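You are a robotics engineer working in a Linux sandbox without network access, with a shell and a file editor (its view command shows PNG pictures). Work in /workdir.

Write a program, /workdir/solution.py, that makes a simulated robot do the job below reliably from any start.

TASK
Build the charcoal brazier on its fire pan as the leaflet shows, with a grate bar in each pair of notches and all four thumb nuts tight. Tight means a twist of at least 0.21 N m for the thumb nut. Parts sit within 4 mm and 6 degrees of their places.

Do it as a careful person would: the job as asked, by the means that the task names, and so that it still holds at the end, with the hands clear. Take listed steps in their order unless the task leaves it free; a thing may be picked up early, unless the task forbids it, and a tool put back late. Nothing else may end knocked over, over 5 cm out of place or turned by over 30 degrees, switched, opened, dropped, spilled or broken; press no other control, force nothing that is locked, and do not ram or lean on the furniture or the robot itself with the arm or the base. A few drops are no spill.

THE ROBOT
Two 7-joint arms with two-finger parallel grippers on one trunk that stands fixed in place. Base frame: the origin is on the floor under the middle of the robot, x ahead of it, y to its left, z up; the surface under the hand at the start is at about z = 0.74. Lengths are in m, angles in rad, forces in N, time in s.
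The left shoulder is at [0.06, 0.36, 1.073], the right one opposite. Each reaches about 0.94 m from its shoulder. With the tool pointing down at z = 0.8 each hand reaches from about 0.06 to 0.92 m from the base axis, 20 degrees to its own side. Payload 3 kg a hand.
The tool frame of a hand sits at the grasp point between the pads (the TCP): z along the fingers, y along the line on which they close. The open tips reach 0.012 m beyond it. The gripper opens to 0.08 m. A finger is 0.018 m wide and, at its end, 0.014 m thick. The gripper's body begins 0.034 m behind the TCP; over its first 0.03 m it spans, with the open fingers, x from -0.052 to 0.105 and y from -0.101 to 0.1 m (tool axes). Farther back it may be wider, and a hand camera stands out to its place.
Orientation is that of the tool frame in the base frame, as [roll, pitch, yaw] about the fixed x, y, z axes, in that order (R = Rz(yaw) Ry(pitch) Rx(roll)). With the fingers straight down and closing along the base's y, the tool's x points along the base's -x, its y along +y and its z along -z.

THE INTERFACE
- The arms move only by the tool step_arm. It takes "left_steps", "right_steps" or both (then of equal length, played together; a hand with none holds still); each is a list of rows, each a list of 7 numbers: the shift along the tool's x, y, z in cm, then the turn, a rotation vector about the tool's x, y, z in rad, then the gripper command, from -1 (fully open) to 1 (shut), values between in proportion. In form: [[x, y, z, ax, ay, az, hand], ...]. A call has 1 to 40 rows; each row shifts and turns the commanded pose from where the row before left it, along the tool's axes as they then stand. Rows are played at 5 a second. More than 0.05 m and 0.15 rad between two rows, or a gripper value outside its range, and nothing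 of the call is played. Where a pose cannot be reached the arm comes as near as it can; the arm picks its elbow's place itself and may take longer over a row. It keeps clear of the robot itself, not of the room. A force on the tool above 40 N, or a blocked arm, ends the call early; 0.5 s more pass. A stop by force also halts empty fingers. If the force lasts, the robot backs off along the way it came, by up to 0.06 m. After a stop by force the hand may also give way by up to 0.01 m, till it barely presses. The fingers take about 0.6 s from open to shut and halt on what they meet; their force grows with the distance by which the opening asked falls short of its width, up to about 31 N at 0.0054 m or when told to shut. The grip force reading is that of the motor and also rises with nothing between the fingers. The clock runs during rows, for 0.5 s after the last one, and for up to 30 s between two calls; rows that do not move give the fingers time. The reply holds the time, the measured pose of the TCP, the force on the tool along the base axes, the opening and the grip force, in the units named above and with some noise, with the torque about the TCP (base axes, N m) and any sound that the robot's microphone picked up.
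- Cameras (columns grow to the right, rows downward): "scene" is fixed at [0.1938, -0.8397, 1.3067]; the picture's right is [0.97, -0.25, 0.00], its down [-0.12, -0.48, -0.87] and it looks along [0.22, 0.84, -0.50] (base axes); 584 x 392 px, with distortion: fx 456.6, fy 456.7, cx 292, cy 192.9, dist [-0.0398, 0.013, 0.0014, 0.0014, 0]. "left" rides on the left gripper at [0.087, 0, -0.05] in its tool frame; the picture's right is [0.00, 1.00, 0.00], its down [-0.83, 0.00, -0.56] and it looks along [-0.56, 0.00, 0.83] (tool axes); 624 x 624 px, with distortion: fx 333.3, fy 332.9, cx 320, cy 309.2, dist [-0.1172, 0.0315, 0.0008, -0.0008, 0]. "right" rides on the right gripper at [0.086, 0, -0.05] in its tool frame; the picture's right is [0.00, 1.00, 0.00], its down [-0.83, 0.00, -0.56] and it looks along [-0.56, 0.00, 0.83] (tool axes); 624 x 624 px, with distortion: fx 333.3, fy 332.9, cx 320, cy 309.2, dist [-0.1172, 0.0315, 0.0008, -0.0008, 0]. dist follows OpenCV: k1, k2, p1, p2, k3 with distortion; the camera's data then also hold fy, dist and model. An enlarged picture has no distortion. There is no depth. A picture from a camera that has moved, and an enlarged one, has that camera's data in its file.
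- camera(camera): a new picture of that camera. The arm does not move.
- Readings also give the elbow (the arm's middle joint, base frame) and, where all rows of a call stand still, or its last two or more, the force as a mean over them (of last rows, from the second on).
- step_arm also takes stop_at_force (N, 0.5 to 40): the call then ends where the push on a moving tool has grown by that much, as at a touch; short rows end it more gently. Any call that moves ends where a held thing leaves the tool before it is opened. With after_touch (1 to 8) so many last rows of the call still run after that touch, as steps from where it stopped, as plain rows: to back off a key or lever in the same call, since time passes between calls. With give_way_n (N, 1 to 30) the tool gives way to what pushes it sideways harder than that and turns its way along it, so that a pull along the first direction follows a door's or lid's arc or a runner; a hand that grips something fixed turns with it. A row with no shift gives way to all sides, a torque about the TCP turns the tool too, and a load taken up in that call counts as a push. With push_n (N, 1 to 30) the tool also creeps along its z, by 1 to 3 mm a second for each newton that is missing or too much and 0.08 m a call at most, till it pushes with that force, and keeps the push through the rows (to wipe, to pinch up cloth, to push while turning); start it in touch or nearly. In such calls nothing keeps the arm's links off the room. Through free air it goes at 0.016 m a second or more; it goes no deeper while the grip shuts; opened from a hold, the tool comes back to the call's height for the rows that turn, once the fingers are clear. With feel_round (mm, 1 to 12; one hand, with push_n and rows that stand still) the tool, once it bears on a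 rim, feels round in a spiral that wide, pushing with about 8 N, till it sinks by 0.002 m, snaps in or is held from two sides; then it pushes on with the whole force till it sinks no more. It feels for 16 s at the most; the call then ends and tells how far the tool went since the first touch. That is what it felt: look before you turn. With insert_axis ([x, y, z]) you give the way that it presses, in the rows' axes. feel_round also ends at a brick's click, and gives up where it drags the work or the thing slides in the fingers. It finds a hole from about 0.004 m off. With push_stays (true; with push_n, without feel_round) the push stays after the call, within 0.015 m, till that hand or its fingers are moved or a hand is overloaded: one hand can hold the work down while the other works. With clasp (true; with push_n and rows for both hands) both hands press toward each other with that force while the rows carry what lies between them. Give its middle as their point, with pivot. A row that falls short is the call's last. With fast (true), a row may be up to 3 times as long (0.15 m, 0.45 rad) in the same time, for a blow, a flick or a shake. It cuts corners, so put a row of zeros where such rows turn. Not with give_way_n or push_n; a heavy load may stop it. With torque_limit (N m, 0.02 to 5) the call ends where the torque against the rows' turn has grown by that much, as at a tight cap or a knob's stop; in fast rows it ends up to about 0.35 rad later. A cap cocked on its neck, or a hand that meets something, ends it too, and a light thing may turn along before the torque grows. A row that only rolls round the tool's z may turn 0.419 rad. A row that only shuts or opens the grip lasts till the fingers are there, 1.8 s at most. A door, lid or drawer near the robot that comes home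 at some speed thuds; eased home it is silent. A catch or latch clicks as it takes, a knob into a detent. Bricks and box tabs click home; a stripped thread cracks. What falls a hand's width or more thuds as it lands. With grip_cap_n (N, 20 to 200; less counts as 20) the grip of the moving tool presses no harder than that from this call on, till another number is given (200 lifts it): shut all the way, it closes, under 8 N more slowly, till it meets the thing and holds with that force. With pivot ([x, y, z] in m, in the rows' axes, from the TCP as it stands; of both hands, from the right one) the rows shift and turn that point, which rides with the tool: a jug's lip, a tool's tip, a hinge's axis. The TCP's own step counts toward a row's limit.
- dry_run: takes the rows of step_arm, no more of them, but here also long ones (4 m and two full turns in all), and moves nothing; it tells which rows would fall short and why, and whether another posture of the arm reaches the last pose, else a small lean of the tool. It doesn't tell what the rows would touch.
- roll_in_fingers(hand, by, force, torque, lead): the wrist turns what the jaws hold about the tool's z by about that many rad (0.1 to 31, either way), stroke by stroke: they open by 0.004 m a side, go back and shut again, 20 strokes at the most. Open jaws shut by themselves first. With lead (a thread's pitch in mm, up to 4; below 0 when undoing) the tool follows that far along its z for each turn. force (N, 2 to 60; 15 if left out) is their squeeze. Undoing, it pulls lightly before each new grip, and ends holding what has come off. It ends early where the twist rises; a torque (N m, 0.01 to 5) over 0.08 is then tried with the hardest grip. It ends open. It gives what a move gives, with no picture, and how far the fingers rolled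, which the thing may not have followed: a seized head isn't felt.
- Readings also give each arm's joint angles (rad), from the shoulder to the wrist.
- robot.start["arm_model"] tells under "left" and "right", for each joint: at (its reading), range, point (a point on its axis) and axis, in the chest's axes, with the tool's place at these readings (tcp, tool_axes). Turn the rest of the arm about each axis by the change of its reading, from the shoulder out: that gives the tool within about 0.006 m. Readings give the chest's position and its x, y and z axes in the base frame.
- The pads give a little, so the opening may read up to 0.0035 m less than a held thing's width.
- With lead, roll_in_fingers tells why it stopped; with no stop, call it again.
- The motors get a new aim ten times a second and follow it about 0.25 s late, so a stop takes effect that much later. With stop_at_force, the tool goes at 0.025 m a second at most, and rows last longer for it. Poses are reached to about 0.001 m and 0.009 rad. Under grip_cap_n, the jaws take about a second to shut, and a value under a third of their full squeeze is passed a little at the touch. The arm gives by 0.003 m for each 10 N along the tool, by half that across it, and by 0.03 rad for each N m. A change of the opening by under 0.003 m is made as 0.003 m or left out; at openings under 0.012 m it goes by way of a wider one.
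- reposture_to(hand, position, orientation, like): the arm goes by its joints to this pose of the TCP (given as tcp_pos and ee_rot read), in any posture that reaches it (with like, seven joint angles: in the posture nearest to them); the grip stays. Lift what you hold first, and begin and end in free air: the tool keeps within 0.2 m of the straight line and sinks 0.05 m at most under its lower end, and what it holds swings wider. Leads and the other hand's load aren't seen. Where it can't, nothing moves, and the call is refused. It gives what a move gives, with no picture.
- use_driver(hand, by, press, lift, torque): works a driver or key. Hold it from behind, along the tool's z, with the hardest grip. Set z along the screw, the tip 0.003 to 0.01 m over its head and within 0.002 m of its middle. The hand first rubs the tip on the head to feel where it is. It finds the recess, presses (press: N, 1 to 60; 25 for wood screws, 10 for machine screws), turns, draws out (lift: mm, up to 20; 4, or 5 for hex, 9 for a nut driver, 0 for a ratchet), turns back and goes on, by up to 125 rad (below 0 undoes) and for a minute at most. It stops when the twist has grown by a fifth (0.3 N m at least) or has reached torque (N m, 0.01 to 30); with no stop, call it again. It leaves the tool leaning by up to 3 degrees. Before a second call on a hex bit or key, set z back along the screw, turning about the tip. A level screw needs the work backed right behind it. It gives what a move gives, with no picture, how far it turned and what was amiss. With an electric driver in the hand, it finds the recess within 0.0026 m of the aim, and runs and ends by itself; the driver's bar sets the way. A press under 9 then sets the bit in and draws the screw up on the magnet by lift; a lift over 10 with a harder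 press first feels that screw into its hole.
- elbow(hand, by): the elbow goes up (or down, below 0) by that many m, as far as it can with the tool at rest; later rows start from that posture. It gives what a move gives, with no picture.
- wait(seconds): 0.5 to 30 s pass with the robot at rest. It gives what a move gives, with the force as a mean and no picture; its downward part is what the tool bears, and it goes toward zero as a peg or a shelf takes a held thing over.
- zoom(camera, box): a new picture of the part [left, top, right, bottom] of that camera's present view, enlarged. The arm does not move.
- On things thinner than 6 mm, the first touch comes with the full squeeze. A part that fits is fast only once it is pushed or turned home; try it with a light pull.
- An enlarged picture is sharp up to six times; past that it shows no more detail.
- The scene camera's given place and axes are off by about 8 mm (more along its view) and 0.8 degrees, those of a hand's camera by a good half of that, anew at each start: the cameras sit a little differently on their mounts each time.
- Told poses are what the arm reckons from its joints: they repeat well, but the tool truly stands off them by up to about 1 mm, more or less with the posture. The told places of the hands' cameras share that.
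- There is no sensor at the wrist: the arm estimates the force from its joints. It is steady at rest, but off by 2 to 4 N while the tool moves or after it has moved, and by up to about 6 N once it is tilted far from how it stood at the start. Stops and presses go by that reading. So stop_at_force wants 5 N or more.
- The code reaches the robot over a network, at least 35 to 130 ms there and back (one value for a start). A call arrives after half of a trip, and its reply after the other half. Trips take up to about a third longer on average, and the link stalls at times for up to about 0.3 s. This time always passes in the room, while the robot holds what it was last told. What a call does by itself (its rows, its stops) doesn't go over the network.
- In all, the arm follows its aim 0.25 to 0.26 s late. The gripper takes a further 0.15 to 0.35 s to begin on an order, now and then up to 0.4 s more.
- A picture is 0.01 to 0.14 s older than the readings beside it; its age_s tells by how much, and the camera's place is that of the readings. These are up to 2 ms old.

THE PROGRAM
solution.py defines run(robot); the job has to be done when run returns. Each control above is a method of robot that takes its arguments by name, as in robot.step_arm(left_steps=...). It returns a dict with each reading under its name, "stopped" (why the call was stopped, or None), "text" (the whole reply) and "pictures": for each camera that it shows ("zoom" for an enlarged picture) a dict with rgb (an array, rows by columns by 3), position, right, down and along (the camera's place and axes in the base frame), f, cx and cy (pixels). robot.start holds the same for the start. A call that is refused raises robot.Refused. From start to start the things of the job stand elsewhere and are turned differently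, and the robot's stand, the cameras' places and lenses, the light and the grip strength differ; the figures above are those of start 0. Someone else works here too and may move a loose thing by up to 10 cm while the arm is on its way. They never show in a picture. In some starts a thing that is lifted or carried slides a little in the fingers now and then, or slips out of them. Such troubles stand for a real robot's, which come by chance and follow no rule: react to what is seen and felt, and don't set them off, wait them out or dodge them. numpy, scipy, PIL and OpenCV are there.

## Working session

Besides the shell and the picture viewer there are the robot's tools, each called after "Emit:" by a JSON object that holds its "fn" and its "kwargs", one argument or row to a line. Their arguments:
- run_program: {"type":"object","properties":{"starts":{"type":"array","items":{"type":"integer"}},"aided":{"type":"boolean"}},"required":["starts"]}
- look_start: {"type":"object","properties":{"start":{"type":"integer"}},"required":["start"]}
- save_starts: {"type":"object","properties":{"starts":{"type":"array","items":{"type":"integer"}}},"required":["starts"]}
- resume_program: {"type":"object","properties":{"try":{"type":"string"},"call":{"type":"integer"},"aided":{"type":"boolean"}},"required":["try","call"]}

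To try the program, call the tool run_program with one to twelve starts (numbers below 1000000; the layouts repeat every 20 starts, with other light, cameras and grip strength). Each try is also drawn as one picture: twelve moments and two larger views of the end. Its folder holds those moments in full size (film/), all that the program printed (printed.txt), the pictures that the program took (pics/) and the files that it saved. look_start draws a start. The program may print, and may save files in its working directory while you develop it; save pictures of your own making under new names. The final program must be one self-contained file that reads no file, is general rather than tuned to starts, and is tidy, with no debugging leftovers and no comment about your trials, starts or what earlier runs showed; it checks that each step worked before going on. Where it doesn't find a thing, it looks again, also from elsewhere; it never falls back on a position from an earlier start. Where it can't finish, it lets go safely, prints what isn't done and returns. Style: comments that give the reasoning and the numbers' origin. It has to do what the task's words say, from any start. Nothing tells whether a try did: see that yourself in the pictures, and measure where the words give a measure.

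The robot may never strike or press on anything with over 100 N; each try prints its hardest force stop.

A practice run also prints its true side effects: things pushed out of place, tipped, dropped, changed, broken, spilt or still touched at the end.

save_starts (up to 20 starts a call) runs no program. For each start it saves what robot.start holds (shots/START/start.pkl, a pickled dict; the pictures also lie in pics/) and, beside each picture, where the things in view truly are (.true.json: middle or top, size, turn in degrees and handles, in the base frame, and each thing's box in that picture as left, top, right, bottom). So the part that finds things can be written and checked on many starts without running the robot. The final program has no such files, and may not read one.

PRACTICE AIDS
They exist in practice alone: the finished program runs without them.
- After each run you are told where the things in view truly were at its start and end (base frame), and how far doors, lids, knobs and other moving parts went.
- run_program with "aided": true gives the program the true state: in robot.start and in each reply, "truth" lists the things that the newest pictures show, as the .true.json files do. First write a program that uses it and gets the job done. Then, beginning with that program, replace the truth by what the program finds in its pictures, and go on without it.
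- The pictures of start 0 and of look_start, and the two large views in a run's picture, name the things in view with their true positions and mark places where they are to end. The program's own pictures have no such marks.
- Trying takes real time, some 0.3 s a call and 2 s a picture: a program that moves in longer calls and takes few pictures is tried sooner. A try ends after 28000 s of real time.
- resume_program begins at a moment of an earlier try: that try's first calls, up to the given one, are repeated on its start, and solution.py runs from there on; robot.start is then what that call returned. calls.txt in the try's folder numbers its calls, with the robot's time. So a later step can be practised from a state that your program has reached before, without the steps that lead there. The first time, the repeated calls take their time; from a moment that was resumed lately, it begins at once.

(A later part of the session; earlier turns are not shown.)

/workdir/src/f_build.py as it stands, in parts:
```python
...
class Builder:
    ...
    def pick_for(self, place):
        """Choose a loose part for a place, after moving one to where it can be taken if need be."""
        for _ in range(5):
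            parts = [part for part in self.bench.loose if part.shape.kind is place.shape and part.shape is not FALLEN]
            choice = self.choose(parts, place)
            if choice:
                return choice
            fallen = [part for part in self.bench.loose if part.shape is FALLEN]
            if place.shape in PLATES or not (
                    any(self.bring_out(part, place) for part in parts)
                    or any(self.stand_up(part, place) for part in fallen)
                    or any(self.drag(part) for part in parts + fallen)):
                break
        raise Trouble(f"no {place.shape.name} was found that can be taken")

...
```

Emit:
{"fn": "run_program", "kwargs": {
  "starts": [116,112,1,117,110,103,104,105,107,113],
  "aided": true
}}

```text
start 116: the program ran to its end; ended at 2993 s after 1700 calls; force stops 0; side effects: brazier bar was dropped, not set down; brazier rail was dropped, not set down; brazier nut was dropped, not set down; brazier bar was dropped, not set down; picture: runs/035_start116/film.png
truly, at the start (base frame, m): grooved post middle [0.6, 0.076, 0.785], turned -141.0 degrees; grate bar middle [0.241, 0.418, 0.748], turned -84.0 degrees; grooved post middle [0.244, -0.144, 0.785], turned 134.0 degrees; grate bar middle [0.299, 0.411, 0.748], turned -91.0 degrees; grooved post middle [0.349, -0.217, 0.785], turned 86.0 degrees; grate bar middle [0.34, 0.429, 0.748], turned -93.0 degrees; grooved post middle [0.657, -0.188, 0.785], turned -163.0 degrees; grate bar middle [0.384, 0.41, 0.748], turned -90.0 degrees; vented wind plate middle [0.519, -0.181, 0.791], turned -83.0 degrees; notched side plate middle [0.429, -0.192, 0.791], turned -83.0 degrees; top rail middle [0.436, 0.427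, 0.744], turned -94.0 degrees; vented wind plate middle [0.563, -0.175, 0.791], turned -83.0 degrees; notched side plate middle [0.474, -0.186, 0.791], turned -83.0 degrees; top rail middle [0.579, 0.476, 0.744], turned -149.0 degrees; thumb nut middle [0.61, 0.146, 0.747], turned -22.0 degrees; thumb nut middle [0.374, -0.064, 0.747], turned -95.0 degrees
truly, at the end (base frame, m): grooved post middle [0.494, -0.006, 0.809], turned 180.0 degrees; grate bar middle [0.557, 0.148, 0.761], turned -89.0 degrees; grooved post middle [0.495, 0.225, 0.809], turned -179.0 degrees; grate bar middle [0.42, 0.11, 0.845], turned -90.0 degrees; grooved post middle [0.305, -0.005, 0.809], turned 92.0 degrees; grate bar middle [0.561, 0.188, 0.748], turned -90.0 degrees; grooved post middle [0.304, 0.225, 0.809], turned -90.0 degrees; grate bar middle [0.46, 0.109, 0.845], turned -90.0 degrees; vented wind plate middle [0.305, 0.11, 0.807], turned -90.0 degrees; notched side plate middle [0.4, 0.225, 0.807], turned 0.0 degrees; top rail middle [0.399, -0.006, 0.858], turned 180.0 degrees; vented wind plate middle [0.494, 0.111, 0.807], turned -90.0 degrees; notched side plate middle [0.399, -0.004, 0.807], turned 0.0 degrees; top rail middle [0.4, 0.225, 0.858], turned -180.0 degrees; thumb nut middle [0.494, -0.005, 0.869], turned -109.0 degrees; thumb nut middle [0.304, 0.225, 0.869], turned -43.0 degrees
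END 16 [10, 11]

start 112: the program ran to its end; ended at 1669 s after 1013 calls; force stops 0; side effects: none; picture: runs/035_start112/film.png
truly, at the start (base frame, m): grooved post middle [0.472, -0.288, 0.785], turned -109.0 degrees; grate bar middle [0.225, 0.456, 0.748], turned -82.0 degrees; grooved post middle [0.293, -0.071, 0.785], turned 17.0 degrees; grate bar middle [0.294, 0.483, 0.748], turned -90.0 degrees; grooved post middle [0.422, -0.306, 0.785], turned -170.0 degrees; grate bar middle [0.336, 0.476, 0.748], turned -87.0 degrees; grooved post middle [0.347, -0.344, 0.785], turned 27.0 degrees; grate bar middle [0.386, 0.47, 0.748], turned -86.0 degrees; vented wind plate middle [0.55, -0.166, 0.791], turned -107.0 degrees; notched side plate middle [0.464, -0.14, 0.791], turned -107.0 degrees; top rail middle [0.437, 0.46, 0.744], turned -90.0 degrees; vented wind plate middle [0.594, -0.179, 0.791], turned -107.0 degrees; notched side plate middle [0.507, -0.153, 0.791], turned -107.0 degrees; top rail middle [0.598, 0.536, 0.744], turned -160.0 degrees; thumb nut middle [0.596, 0.291, 0.747], turned -62.0 degrees; thumb nut middle [0.238, 0.063, 0.747], turned 170.0 degrees
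truly, at the end (base frame, m): grooved post middle [0.494, 0.044, 0.809], turned 89.0 degrees; grate bar middle [0.225, 0.456, 0.748], turned -82.0 degrees; grooved post middle [0.496, 0.275, 0.809], turned 0.0 degrees; grate bar middle [0.294, 0.483, 0.748], turned -90.0 degrees; grooved post middle [0.344, 0.158, 0.777], turned -100.0 degrees; grate bar middle [0.336, 0.476, 0.748], turned -87.0 degrees; grooved post middle [0.306, 0.275, 0.809], turned 90.0 degrees; grate bar middle [0.386, 0.47, 0.748], turned -86.0 degrees; vented wind plate middle [0.55, -0.166, 0.791], turned -107.0 degrees; notched side plate middle [0.464, -0.14, 0.791], turned -107.0 degrees; top rail middle [0.437, 0.46, 0.744], turned -90.0 degrees; vented wind plate middle [0.594, -0.179, 0.791], turned -107.0 degrees; notched side plate middle [0.507, -0.153, 0.791], turned -107.0 degrees; top rail middle [0.598, 0.536, 0.744], turned -160.0 degrees; thumb nut middle [0.596, 0.291, 0.747], turned -62.0 degrees; thumb nut middle [0.549, -0.362, 0.747], turned -104.0 degrees
END 3 [3]

start 1: the program ran to its end; ended at 3852 s after 2226 calls; force stops 0; side effects: brazier bar was dropped, not set down; brazier bar was dropped, not set down; picture: runs/035_start1/film.png
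truly, at the start (base frame, m): grooved post middle [0.4, -0.129, 0.785], turned -32.0 degrees; grate bar middle [0.293, 0.426, 0.748], turned -84.0 degrees; grooved post middle [0.393, -0.263, 0.785], turned 95.0 degrees; grate bar middle [0.338, 0.405, 0.748], turned -90.0 degrees; grooved post middle [0.406, -0.359, 0.785], turned -45.0 degrees; grate bar middle [0.387, 0.39, 0.748], turned 93.0 degrees; grooved post middle [0.313, -0.241, 0.785], turned -63.0 degrees; grate bar middle [0.43, 0.422, 0.748], turned -88.0 degrees; vented wind plate middle [0.556, -0.218, 0.791], turned -89.0 degrees; notched side plate middle [0.466, -0.219, 0.791], turned -89.0 degrees; top rail middle [0.478, 0.408, 0.744], turned -94.0 degrees; vented wind plate middle [0.601, -0.217, 0.791], turned -89.0 degrees; notched side plate middle [0.511, -0.218, 0.791], turned -89.0 degrees; top rail middle [0.654, 0.467, 0.744], turned 142.0 degrees; thumb nut middle [0.602, 0.273, 0.747], turned -60.0 degrees; thumb nut middle [0.601, 0.119, 0.747], turned -126.0 degrees
truly, at the end (base frame, m): grooved post middle [0.565, 0.193, 0.809], turned -8.0 degrees; grate bar middle [0.477, 0.088, 0.845], turned 83.0 degrees; grooved post middle [0.536, -0.034, 0.809], turned 86.0 degrees; grate bar middle [0.436, 0.096, 0.845], turned 83.0 degrees; grooved post middle [0.347, -0.011, 0.809], turned -8.0 degrees; grate bar middle [0.516, 0.084, 0.845], turned 82.0 degrees; grooved post middle [0.377, 0.218, 0.809], turned -7.0 degrees; grate bar middle [0.666, 0.118, 0.748], turned -85.0 degrees; vented wind plate middle [0.362, 0.104, 0.807], turned -97.0 degrees; notched side plate middle [0.442, -0.023, 0.807], turned 173.0 degrees; top rail middle [0.442, -0.023, 0.858], turned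 -7.0 degrees; vented wind plate middle [0.55, 0.079, 0.807], turned -98.0 degrees; notched side plate middle [0.471, 0.206, 0.807], turned -8.0 degrees; top rail middle [0.471, 0.206, 0.858], turned 173.0 degrees; thumb nut middle [0.347, -0.01, 0.869], turned 31.0 degrees; thumb nut middle [0.376, 0.218, 0.869], turned -61.0 degrees
END 17 [11]

start 117: the program ran to its end; ended at 3057 s after 1929 calls; force stops 0; side effects: brazier rail was dropped, not set down; brazier post was dropped, not set down; brazier bar was dropped, not set down; brazier nut was dropped, not set down; picture: runs/035_start117/film.png
truly, at the start (base frame, m): grooved post middle [0.382, -0.113, 0.785], turned 47.0 degrees; grate bar middle [0.28, 0.444, 0.748], turned -94.0 degrees; grooved post middle [0.271, -0.027, 0.785], turned 37.0 degrees; grate bar middle [0.336, 0.452, 0.748], turned -95.0 degrees; grooved post middle [0.576, -0.057, 0.785], turned 152.0 degrees; grate bar middle [0.397, 0.387, 0.748], turned -90.0 degrees; grooved post middle [0.364, -0.374, 0.785], turned 149.0 degrees; grate bar middle [0.444, 0.393, 0.748], turned -90.0 degrees; vented wind plate middle [0.556, -0.212, 0.791], turned -105.0 degrees; notched side plate middle [0.469, -0.188, 0.791], turned -105.0 degrees; top rail middle [0.487, 0.41, 0.744], turned -90.0 degrees; vented wind plate middle [0.599, -0.224, 0.791], turned -105.0 degrees; notched side plate middle [0.512, -0.2, 0.791], turned -105.0 degrees; top rail middle [0.742, 0.433, 0.744], turned -131.0 degrees; thumb nut middle [0.667, 0.075, 0.747], turned -85.0 degrees; thumb nut middle [0.277, 0.151, 0.747], turned -163.0 degrees
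truly, at the end (base frame, m): grooved post middle [0.544, 0.225, 0.809], turned 89.0 degrees; grate bar middle [0.389, 0.112, 0.845], turned 90.0 degrees; grooved post middle [0.355, 0.225, 0.809], turned 90.0 degrees; grate bar middle [0.429, 0.11, 0.845], turned -90.0 degrees; grooved post middle [0.544, -0.004, 0.809], turned 90.0 degrees; grate bar middle [0.51, 0.109, 0.845], turned -90.0 degrees; grooved post middle [0.354, -0.005, 0.809], turned 180.0 degrees; grate bar middle [0.47, 0.111, 0.845], turned -90.0 degrees; vented wind plate middle [0.355, 0.111, 0.807], turned -90.0 degrees; notched side plate middle [0.449, 0.225, 0.807], turned 0.0 degrees; top rail middle [0.45, -0.005, 0.858], turned 0.0 degrees; vented wind plate middle [0.544, 0.11, 0.807], turned -90.0 degrees; notched side plate middle [0.45, -0.004, 0.807], turned -180.0 degrees; top rail middle [0.449, 0.225, 0.858], turned 0.0 degrees; thumb nut middle [0.544, 0.225, 0.869], turned -170.0 degrees; thumb nut middle [0.354, 0.225, 0.869], turned -92.0 degrees
END 18 []

start 110: the program ran to its end; ended at 4727 s after 3015 calls; force stops 0; side effects: brazier post was dropped, not set down; brazier bar was dropped, not set down; brazier bar was dropped, not set down; picture: runs/035_start110/film.png
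truly, at the start (base frame, m): grooved post middle [0.408, -0.157, 0.785], turned -127.0 degrees; grate bar middle [0.299, 0.414, 0.748], turned -90.0 degrees; grooved post middle [0.399, -0.226, 0.785], turned -175.0 degrees; grate bar middle [0.346, 0.346, 0.748], turned -89.0 degrees; grooved post middle [0.373, -0.379, 0.785], turned -78.0 degrees; grate bar middle [0.388, 0.357, 0.748], turned -90.0 degrees; grooved post middle [0.608, -0.111, 0.785], turned 34.0 degrees; grate bar middle [0.422, 0.39, 0.748], turned -91.0 degrees; vented wind plate middle [0.578, -0.258, 0.791], turned -98.0 degrees; notched side plate middle [0.489, -0.245, 0.791], turned -98.0 degrees; top rail middle [0.476, 0.367, 0.744], turned -88.0 degrees; vented wind plate middle [0.623, -0.264, 0.791], turned -98.0 degrees; notched side plate middle [0.533, -0.252, 0.791], turned -98.0 degrees; top rail middle [0.559, 0.365, 0.744], turned -95.0 degrees; thumb nut middle [0.606, -0.014, 0.747], turned 82.0 degrees; thumb nut middle [0.414, -0.305, 0.747], turned 161.0 degrees
truly, at the end (base frame, m): grooved post middle [0.544, 0.176, 0.809], turned -89.0 degrees; grate bar middle [0.469, 0.06, 0.845], turned -90.0 degrees; grooved post middle [0.354, -0.054, 0.809], turned 90.0 degrees; grate bar middle [0.349, 0.327, 0.748], turned -84.0 degrees; grooved post middle [0.545, -0.054, 0.809], turned 0.0 degrees; grate bar middle [0.612, 0.14, 0.748], turned -91.0 degrees; grooved post middle [0.354, 0.176, 0.809], turned -1.0 degrees; grate bar middle [0.509, 0.061, 0.845], turned -90.0 degrees; vented wind plate middle [0.353, 0.06, 0.807], turned -90.0 degrees; notched side plate middle [0.449, 0.176, 0.807], turned 0.0 degrees; top rail middle [0.45, -0.055, 0.858], turned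 180.0 degrees; vented wind plate middle [0.544, 0.061, 0.807], turned -90.0 degrees; notched side plate middle [0.449, -0.054, 0.807], turned 180.0 degrees; top rail middle [0.45, 0.176, 0.858], turned 0.0 degrees; thumb nut middle [0.354, 0.175, 0.869], turned -43.0 degrees; thumb nut middle [0.354, -0.055, 0.869], turned -151.0 degrees
END 16 [10, 11]

start 103: the program ran to its end; ended at 2692 s after 1476 calls; force stops 0; side effects: none; picture: runs/035_start103/film.png
truly, at the start (base frame, m): grooved post middle [0.674, -0.197, 0.785], turned -89.0 degrees; grate bar middle [0.277, 0.466, 0.748], turned -90.0 degrees; grooved post middle [0.45, -0.109, 0.785], turned 99.0 degrees; grate bar middle [0.34, 0.411, 0.748], turned -95.0 degrees; grooved post middle [0.384, -0.115, 0.785], turned -60.0 degrees; grate bar middle [0.391, 0.359, 0.748], turned -94.0 degrees; grooved post middle [0.454, -0.452, 0.785], turned -132.0 degrees; grate bar middle [0.441, 0.366, 0.748], turned -85.0 degrees; vented wind plate middle [0.494, -0.262, 0.791], turned -78.0 degrees; notched side plate middle [0.406, -0.282, 0.791], turned -78.0 degrees; top rail middle [0.493, 0.425, 0.744], turned 88.0 degrees; vented wind plate middle [0.538, -0.252, 0.791], turned -78.0 degrees; notched side plate middle [0.45, -0.272, 0.791], turned -78.0 degrees; top rail middle [0.56, 0.385, 0.744], turned -86.0 degrees; thumb nut middle [0.568, 0.238, 0.747], turned 118.0 degrees; thumb nut middle [0.598, 0.026, 0.747], turned -62.0 degrees
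truly, at the end (base frame, m): grooved post middle [0.543, 0.175, 0.809], turned -1.0 degrees; grate bar middle [0.39, 0.061, 0.845], turned 90.0 degrees; grooved post middle [0.354, -0.055, 0.809], turned -178.0 degrees; grate bar middle [0.43, 0.058, 0.845], turned -90.0 degrees; grooved post middle [0.545, -0.055, 0.809], turned -89.0 degrees; grate bar middle [0.51, 0.06, 0.845], turned -90.0 degrees; grooved post middle [0.353, 0.174, 0.809], turned -90.0 degrees; grate bar middle [0.47, 0.058, 0.845], turned -90.0 degrees; vented wind plate middle [0.353, 0.06, 0.807], turned -90.0 degrees; notched side plate middle [0.45, -0.055, 0.807], turned 180.0 degrees; top rail middle [0.449, 0.174, 0.858], turned -180.0 degrees; vented wind plate middle [0.544, 0.06, 0.807], turned -90.0 degrees; notched side plate middle [0.449, 0.175, 0.807], turned 0.0 degrees; top rail middle [0.449, -0.056, 0.858], turned -180.0 degrees; thumb nut middle [0.545, -0.055, 0.869], turned -81.0 degrees; thumb nut middle [0.544, 0.175, 0.869], turned -130.0 degrees
END 18 []

start 104: the program ran to its end; ended at 3533 s after 2060 calls; force stops 0; side effects: brazier rail was dropped, not set down; brazier nut was dropped, not set down; brazier nut was dropped, not set down; brazier post was dropped, not set down; brazier bar was dropped, not set down; brazier nut was dropped, not set down; picture: runs/035_start104/film.png
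truly, at the start (base frame, m): grooved post middle [0.312, -0.047, 0.785], turned 172.0 degrees; grate bar middle [0.223, 0.329, 0.748], turned -86.0 degrees; grooved post middle [0.261, -0.038, 0.785], turned 156.0 degrees; grate bar middle [0.281, 0.478, 0.748], turned -88.0 degrees; grooved post middle [0.249, 0.04, 0.785], turned 54.0 degrees; grate bar middle [0.335, 0.468, 0.748], turned -88.0 degrees; grooved post middle [0.417, -0.268, 0.785], turned -62.0 degrees; grate bar middle [0.38, 0.438, 0.748], turned -87.0 degrees; vented wind plate middle [0.508, -0.132, 0.791], turned -114.0 degrees; notched side plate middle [0.426, -0.095, 0.791], turned -114.0 degrees; top rail middle [0.435, 0.573, 0.744], turned -88.0 degrees; vented wind plate middle [0.549, -0.151, 0.791], turned -114.0 degrees; notched side plate middle [0.467, -0.114, 0.791], turned -114.0 degrees; top rail middle [0.637, 0.548, 0.744], turned -22.0 degrees; thumb nut middle [0.479, 0.374, 0.747], turned -45.0 degrees; thumb nut middle [0.33, -0.233, 0.747], turned -57.0 degrees
truly, at the end (base frame, m): grooved post middle [0.495, 0.043, 0.809], turned 179.0 degrees; grate bar middle [0.459, 0.158, 0.845], turned -90.0 degrees; grooved post middle [0.306, 0.274, 0.809], turned 178.0 degrees; grate bar middle [0.38, 0.161, 0.845], turned -90.0 degrees; grooved post middle [0.496, 0.272, 0.809], turned 0.0 degrees; grate bar middle [0.558, 0.191, 0.748], turned -94.0 degrees; grooved post middle [0.305, 0.044, 0.809], turned 0.0 degrees; grate bar middle [0.42, 0.158, 0.845], turned -90.0 degrees; vented wind plate middle [0.305, 0.159, 0.807], turned -90.0 degrees; notched side plate middle [0.4, 0.273, 0.807], turned 0.0 degrees; top rail middle [0.399, 0.043, 0.858], turned 0.0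 degrees; vented wind plate middle [0.495, 0.158, 0.807], turned -90.0 degrees; notched side plate middle [0.399, 0.044, 0.807], turned 0.0 degrees; top rail middle [0.401, 0.274, 0.858], turned 0.0 degrees; thumb nut middle [0.496, 0.273, 0.869], turned -15.0 degrees; thumb nut middle [0.306, 0.274, 0.869], turned -5.0 degrees
END 17 [11]

start 105: the program ran to its end; ended at 2595 s after 1820 calls; force stops 0; side effects: none; picture: runs/035_start105/film.png
truly, at the start (base frame, m): grooved post middle [0.349, -0.117, 0.785], turned 87.0 degrees; grate bar middle [0.322, 0.281, 0.748], turned -88.0 degrees; grooved post middle [0.422, -0.331, 0.785], turned -154.0 degrees; grate bar middle [0.38, 0.36, 0.748], turned -93.0 degrees; grooved post middle [0.324, -0.339, 0.785], turned 4.0 degrees; grate bar middle [0.433, 0.35, 0.748], turned 85.0 degrees; grooved post middle [0.484, -0.108, 0.785], turned 142.0 degrees; grate bar middle [0.486, 0.346, 0.748], turned -89.0 degrees; vented wind plate middle [0.605, -0.285, 0.791], turned -114.0 degrees; notched side plate middle [0.523, -0.249, 0.791], turned -114.0 degrees; top rail middle [0.528, 0.364, 0.744], turned -91.0 degrees; vented wind plate middle [0.647, -0.303, 0.791], turned -114.0 degrees; notched side plate middle [0.564, -0.267, 0.791], turned -114.0 degrees; top rail middle [0.59, 0.357, 0.744], turned -87.0 degrees; thumb nut middle [0.721, 0.427, 0.747], turned -19.0 degrees; thumb nut middle [0.331, 0.057, 0.747], turned -144.0 degrees
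truly, at the end (base frame, m): grooved post middle [0.606, 0.147, 0.809], turned 86.0 degrees; grate bar middle [0.564, 0.035, 0.845], turned -93.0 degrees; grooved post middle [0.592, -0.082, 0.809], turned -93.0 degrees; grate bar middle [0.444, 0.041, 0.845], turned 87.0 degrees; grooved post middle [0.403, -0.071, 0.809], turned -3.0 degrees; grate bar middle [0.524, 0.037, 0.845], turned 87.0 degrees; grooved post middle [0.415, 0.159, 0.809], turned 87.0 degrees; grate bar middle [0.484, 0.039, 0.845], turned -93.0 degrees; vented wind plate middle [0.599, 0.032, 0.807], turned -93.0 degrees; notched side plate middle [0.51, 0.153, 0.807], turned -4.0 degrees; top rail middle [0.51, 0.153, 0.858], turned -3.0 degrees; vented wind plate middle [0.41, 0.044, 0.807], turned -93.0 degrees; notched side plate middle [0.498, -0.078, 0.807], turned 177.0 degrees; top rail middle [0.498, -0.077, 0.858], turned -3.0 degrees; thumb nut middle [0.605, 0.148, 0.869], turned -96.0 degrees; thumb nut middle [0.592, -0.082, 0.869], turned 150.0 degrees
END 16 [16, 17]

start 107: the program ran to its end; ended at 2220 s after 1518 calls; force stops 2, the hardest at 152 N; side effects: none; picture: runs/035_start107/film.png
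truly, at the start (base frame, m): grooved post middle [0.313, -0.106, 0.785], turned -143.0 degrees; grate bar middle [0.277, 0.419, 0.748], turned -99.0 degrees; grooved post middle [0.397, -0.1, 0.785], turned -41.0 degrees; grate bar middle [0.338, 0.438, 0.748], turned -92.0 degrees; grooved post middle [0.529, -0.351, 0.785], turned -8.0 degrees; grate bar middle [0.377, 0.431, 0.748], turned -92.0 degrees; grooved post middle [0.41, -0.205, 0.785], turned -152.0 degrees; grate bar middle [0.437, 0.388, 0.748], turned -91.0 degrees; vented wind plate middle [0.572, -0.178, 0.791], turned -75.0 degrees; notched side plate middle [0.485, -0.201, 0.791], turned -75.0 degrees; top rail middle [0.488, 0.46, 0.744], turned -84.0 degrees; vented wind plate middle [0.616, -0.167, 0.791], turned -75.0 degrees; notched side plate middle [0.529, -0.19, 0.791], turned -75.0 degrees; top rail middle [0.561, 0.398, 0.744], turned -89.0 degrees; thumb nut middle [0.613, 0.304, 0.747], turned -12.0 degrees; thumb nut middle [0.412, -0.274, 0.747], turned -179.0 degrees
truly, at the end (base frame, m): grooved post middle [0.544, 0.224, 0.809], turned -93.0 degrees; grate bar middle [0.43, 0.111, 0.845], turned -90.0 degrees; grooved post middle [0.356, 0.224, 0.809], turned -92.0 degrees; grate bar middle [0.596, 0.141, 0.81], turned -52.0 degrees; grooved post middle [0.355, -0.005, 0.809], turned 92.0 degrees; grate bar middle [0.471, 0.111, 0.845], turned -90.0 degrees; grooved post middle [0.545, -0.005, 0.809], turned -90.0 degrees; grate bar middle [0.51, 0.108, 0.845], turned -90.0 degrees; vented wind plate middle [0.355, 0.109, 0.807], turned -90.0 degrees; notched side plate middle [0.45, 0.224, 0.807], turned 0.0 degrees; top rail middle [0.501, 0.337, 0.763], turned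 -90.0 degrees; vented wind plate middle [0.544, 0.109, 0.807], turned -90.0 degrees; notched side plate middle [0.45, -0.005, 0.807], turned -180.0 degrees; top rail middle [0.45, -0.004, 0.858], turned 180.0 degrees; thumb nut middle [0.613, 0.304, 0.747], turned -12.0 degrees; thumb nut middle [0.412, -0.274, 0.747], turned -179.0 degrees
END 12 [11, 13]

start 113: the program ran to its end; ended at 1399 s after 925 calls; force stops 0; side effects: none; picture: runs/035_start113/film.png
truly, at the start (base frame, m): grooved post middle [0.541, -0.424, 0.785], turned -24.0 degrees; grate bar middle [0.245, 0.259, 0.748], turned -86.0 degrees; grooved post middle [0.323, -0.416, 0.785], turned -91.0 degrees; grate bar middle [0.297, 0.302, 0.748], turned -87.0 degrees; grooved post middle [0.485, -0.401, 0.785], turned 146.0 degrees; grate bar middle [0.342, 0.298, 0.748], turned -92.0 degrees; grooved post middle [0.533, -0.281, 0.785], turned 175.0 degrees; grate bar middle [0.39, 0.298, 0.748], turned -91.0 degrees; vented wind plate middle [0.391, -0.258, 0.791], turned -97.0 degrees; notched side plate middle [0.301, -0.248, 0.791], turned -97.0 degrees; top rail middle [0.442, 0.305, 0.744], turned 89.0 degrees; vented wind plate middle [0.436, -0.263, 0.791], turned -97.0 degrees; notched side plate middle [0.346, -0.253, 0.791], turned -97.0 degrees; top rail middle [0.597, 0.362, 0.744], turned 88.0 degrees; thumb nut middle [0.58, -0.03, 0.747], turned 56.0 degrees; thumb nut middle [0.557, -0.13, 0.747], turned 19.0 degrees
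truly, at the end (base frame, m): grooved post middle [0.496, 0.125, 0.809], turned 90.0 degrees; grate bar middle [0.245, 0.259, 0.748], turned -86.0 degrees; grooved post middle [0.323, -0.416, 0.785], turned -91.0 degrees; grate bar middle [0.297, 0.302, 0.748], turned -87.0 degrees; grooved post middle [0.496, -0.105, 0.809], turned -180.0 degrees; grate bar middle [0.342, 0.298, 0.748], turned -92.0 degrees; grooved post middle [0.306, 0.125, 0.809], turned -180.0 degrees; grate bar middle [0.39, 0.298, 0.748], turned -91.0 degrees; vented wind plate middle [0.391, -0.258, 0.791], turned -97.0 degrees; notched side plate middle [0.301, -0.248, 0.791], turned -97.0 degrees; top rail middle [0.442, 0.305, 0.744], turned 89.0 degrees; vented wind plate middle [0.436, -0.263, 0.791], turned -97.0 degrees; notched side plate middle [0.346, -0.253, 0.791], turned -97.0 degrees; top rail middle [0.597, 0.362, 0.744], turned 88.0 degrees; thumb nut middle [0.61, -0.231, 0.747], turned 55.0 degrees; thumb nut middle [0.581, -0.171, 0.747], turned 108.0 degrees
END 3 [3]
```

```bash
cd /workdir; for s in 116 112 1 117 110 103 104 105 107 113; do echo == $s; grep -a "PRINT\|INJECT\|ODD\|FAILED\|leant\|stops so far.*passed" runs/035_start$s/dbg.txt | sed 's/  */ /g; s/\[ /[/g; s/PRINT //; s/INJECT //; s/the //g; s/ that can be taken//; s/was found//; s/out of fingers//' | grep -v "was let go" | cut -c1-75 | uniq -f1 | tr '\n' ';'; echo; done
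```

```text
== 116
[340] slide 5.1 -0.05;[697] drop grate bar [-14.6 335. 112.6 -89.8];[814] drop grate bar [160.9 112.7 185.4 -90. ];[905] drop grate bar [159.6 73.1 183.5 -90. ];[1039] no grate bar ;[1084] FAILED 10;[1085] no grate bar ;[1130] FAILED 11;[1153] drop top rail [18.1 -173.8 190.3 -171.8];[1306] top rail slipped ;[1597] drop thumb nut [-95. -196. 193.5 89.7];[1700] END 16 [10, 11];
== 112
[154] thumb nut is no longer where it was;[277] drop post [-39.7 -157. 252.1 52.7];[346] drop post [-7.1 -184. 248.2 79.5];[497] drop post [94.4 -115.5 263.7 90.1];[554] fallen post is no longer where it was;[600] no post ;[651] fallen post is no longer where it was;[1008] FAILED 3;[1013] END 3 [3];
== 1
[147] thumb nut is no longer where it was;[666] slide 6.2 0.05;[749] slide 10.3 0;[846] drop grate bar [130.8 250. 185.2 -89.6];[911] grate bar is no longer where it was;[974] grate bar did not come between fingers;[1159] grate bar is no longer where it was;[1284] drop grate bar [-112.3 259.4 150.9 89.7];[1355] drop grate bar [160.7 -34.7 187.7 89.5];[1513] fire pan is no longer where it was;[1649] drop grate bar [160. 73.8 183.4 -89.9];[1745] grate bar slipped ;[1840] no grate bar ;[1885] FAILED 11;[2226] END 17 [11];
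== 117
[178] drop post [31.5 -20.6 252.2 -106.7];[407] slide 8.5 0;[760] drop grate bar [-44.2 340.2 184.9 -94.1];[1077] drop top rail [96.9 239.5 182.6 18.4];[1145] drop top rail [44.4 251. 176.5 -69.1];[1319] drop thumb nut [156.7 252.5 71.2 -67.3];[1396] thumb nut lay upside down;[1568] drop thumb nut [161.7 -119.3 193.2 -67.7];[1690] thumb nut slipped ;[1826] drop thumb nut [-16.6 -199.2 181.9 89.9];[1929] END 18 [];
== 110
[290] drop post [96.3 -114.3 262.9 90. ];[418] no post ;[622] slide 8.8 0;[854] drop grate bar [-64.2 237. 188.1 90.6];[918] left arm could not reach where it was sent;[1032] drop grate bar [-31.2 319.4 184.6 -89.5];[1100] drop grate bar [163. 115. 183.9 -89.6];[1161] left arm could not reach where it was sent;[2086] FAILED 10;[2101] left arm could not reach where it was sent;[2623] FAILED 11;[3015] END 16 [10, 11];
== 103
[195] drop post [77.1 63.7 258.2 -104.8];[262] post slipped ;[449] fallen post is no longer where it was;[1124] drop top rail [47.8 -4.6 182.9 -146.6];[1476] END 18 [];
== 104
[169] post slipped ;[281] drop post [-94.3 78.7 263.9 89.2];[394] drop post [-12.8 -4.7 250.2 89.7];[522] post slipped ;[619] slide 8.6 0.05;[1021] drop grate bar [161.9 73.8 184.7 -90. ];[1133] no grate bar ;[1178] FAILED 11;[1250] drop top rail [220.9 393.7 102.3 -22.3];[1318] drop top rail [220.6 395.4 102.5 -23.4];[1386] drop top rail [44.4 246.1 186.8 -5.7];[1454] drop top rail [43.1 250.2 134.8 -5.8];[1579] drop thumb nut [-84.9 -361. 171.1 75.2];[1704] drop thumb nut [77.5 215.5 166.5 -89.7];[1773] thumb nut slipped ;[1890] drop thumb nut [179.7 -122.8 170.4 -127. ];[2060] END 17 [11];
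== 105
[325] slide 8.7 0;[408] slide 5.0 0;[546] slide 4.9 0;[744] drop grate bar [160. 113. 185.3 -90.3];[907] right arm could not reach where it was sent;[1314] thumb nut does not come tight;[1343] fire pan is no longer where it was;[1559] FAILED 16;[1572] fire pan is no longer where it was;[1815] FAILED 17;[1820] END 16 [16, 17];
== 107
[205] drop post [-92.5 115.5 266.7 89.9];[432] slide 6.9 -0.05;[521] slide 4.8 0;[659] slide 10.2 -0.05;[858] drop grate bar [106.7 62.5 210.9 -67.9];[867] ODD grate bar [0.589, 0.147, 0.812] -54.0 61;[977] no grate bar ;[1038] grate bar is no longer where it was;[1084] no grate bar ;[1084] FAILED 11;[1107] drop top rail [19.2 178.2 187.8 -55.5];[1116] ODD grate bar [0.596, 0.141, 0.81] -52.0 63;[1116] ODD top rail [0.501, 0.337, 0.763] -90.0 170;[1175] drop top rail [43.5 33.9 190.5 -41.2];[1243] drop top rail [-14.1 -196.6 193.2 0.1];[1344] step_arm right p [0.4006 -0.1576 0.9439] F [-1.1, -1.8, 1.0] w 0.025;[1344] right arm was stopped: stopped in row 24 (right hand): force on tool;[1347] step_arm right p [0.3213 -0.082 0.9167] F [-0.9, 0.4, -1.6] w 0.0259;[1347] right arm was stopped: stopped in row 21 (right hand): force on tool;[1469] no top rail ;[1514] FAILED 13;[1518] END 12 [11, 13];
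== 113
[146] thumb nut is no longer where it was;[389] right arm could not reach where it was sent;[920] FAILED 3;[925] END 3 [3];
```

```bash
cd /workdir && wc -l src/*.py && cat lg.sh && cat build.sh
```

```text
   290 src/a_base.py
   216 src/b_vision.py
   244 src/c_arm.py
    69 src/d_find.py
    92 src/e_bench.py
   820 src/f_build.py
    15 src/y_run.py
   143 src/z_dev.py
    42 src/z_exp.py
    40 src/z_inj.py
    41 src/z_reach.py
    11 src/z_run1.py
    10 src/z_run2.py
    47 src/z_test.py
  2080 total
#!/bin/bash
# lg.sh run [from-call] [to-call] [width]
awk -v n=${2:-0} -v m=${3:-99999} '{c=$1; gsub(/[\[\]]/,"",c); if (c+0>=n && c+0<=m) print}' runs/$1/dbg.txt | grep -v "relocate\|fit#.* inspect\|update\|pick_for [0-9]\|set_in [0-9]\|checkpoint\|PRINT" | sed 's/  */ /g; s/\[ /[/g; s/ [0-9]*s$//; s/ q \[.*//; s/stopped in row . (.* hand): //; s/the force on the tool changed by.*/FORCE/; s/the [a-z]* tool went since the first touch/went/' | cut -c1-${4:-170}
#!/bin/bash
cd /workdir; cat src/[a-y]_*.py $1 > solution.py; python3 -c "import ast;ast.parse(open('solution.py').read())"; wc -l solution.py
```

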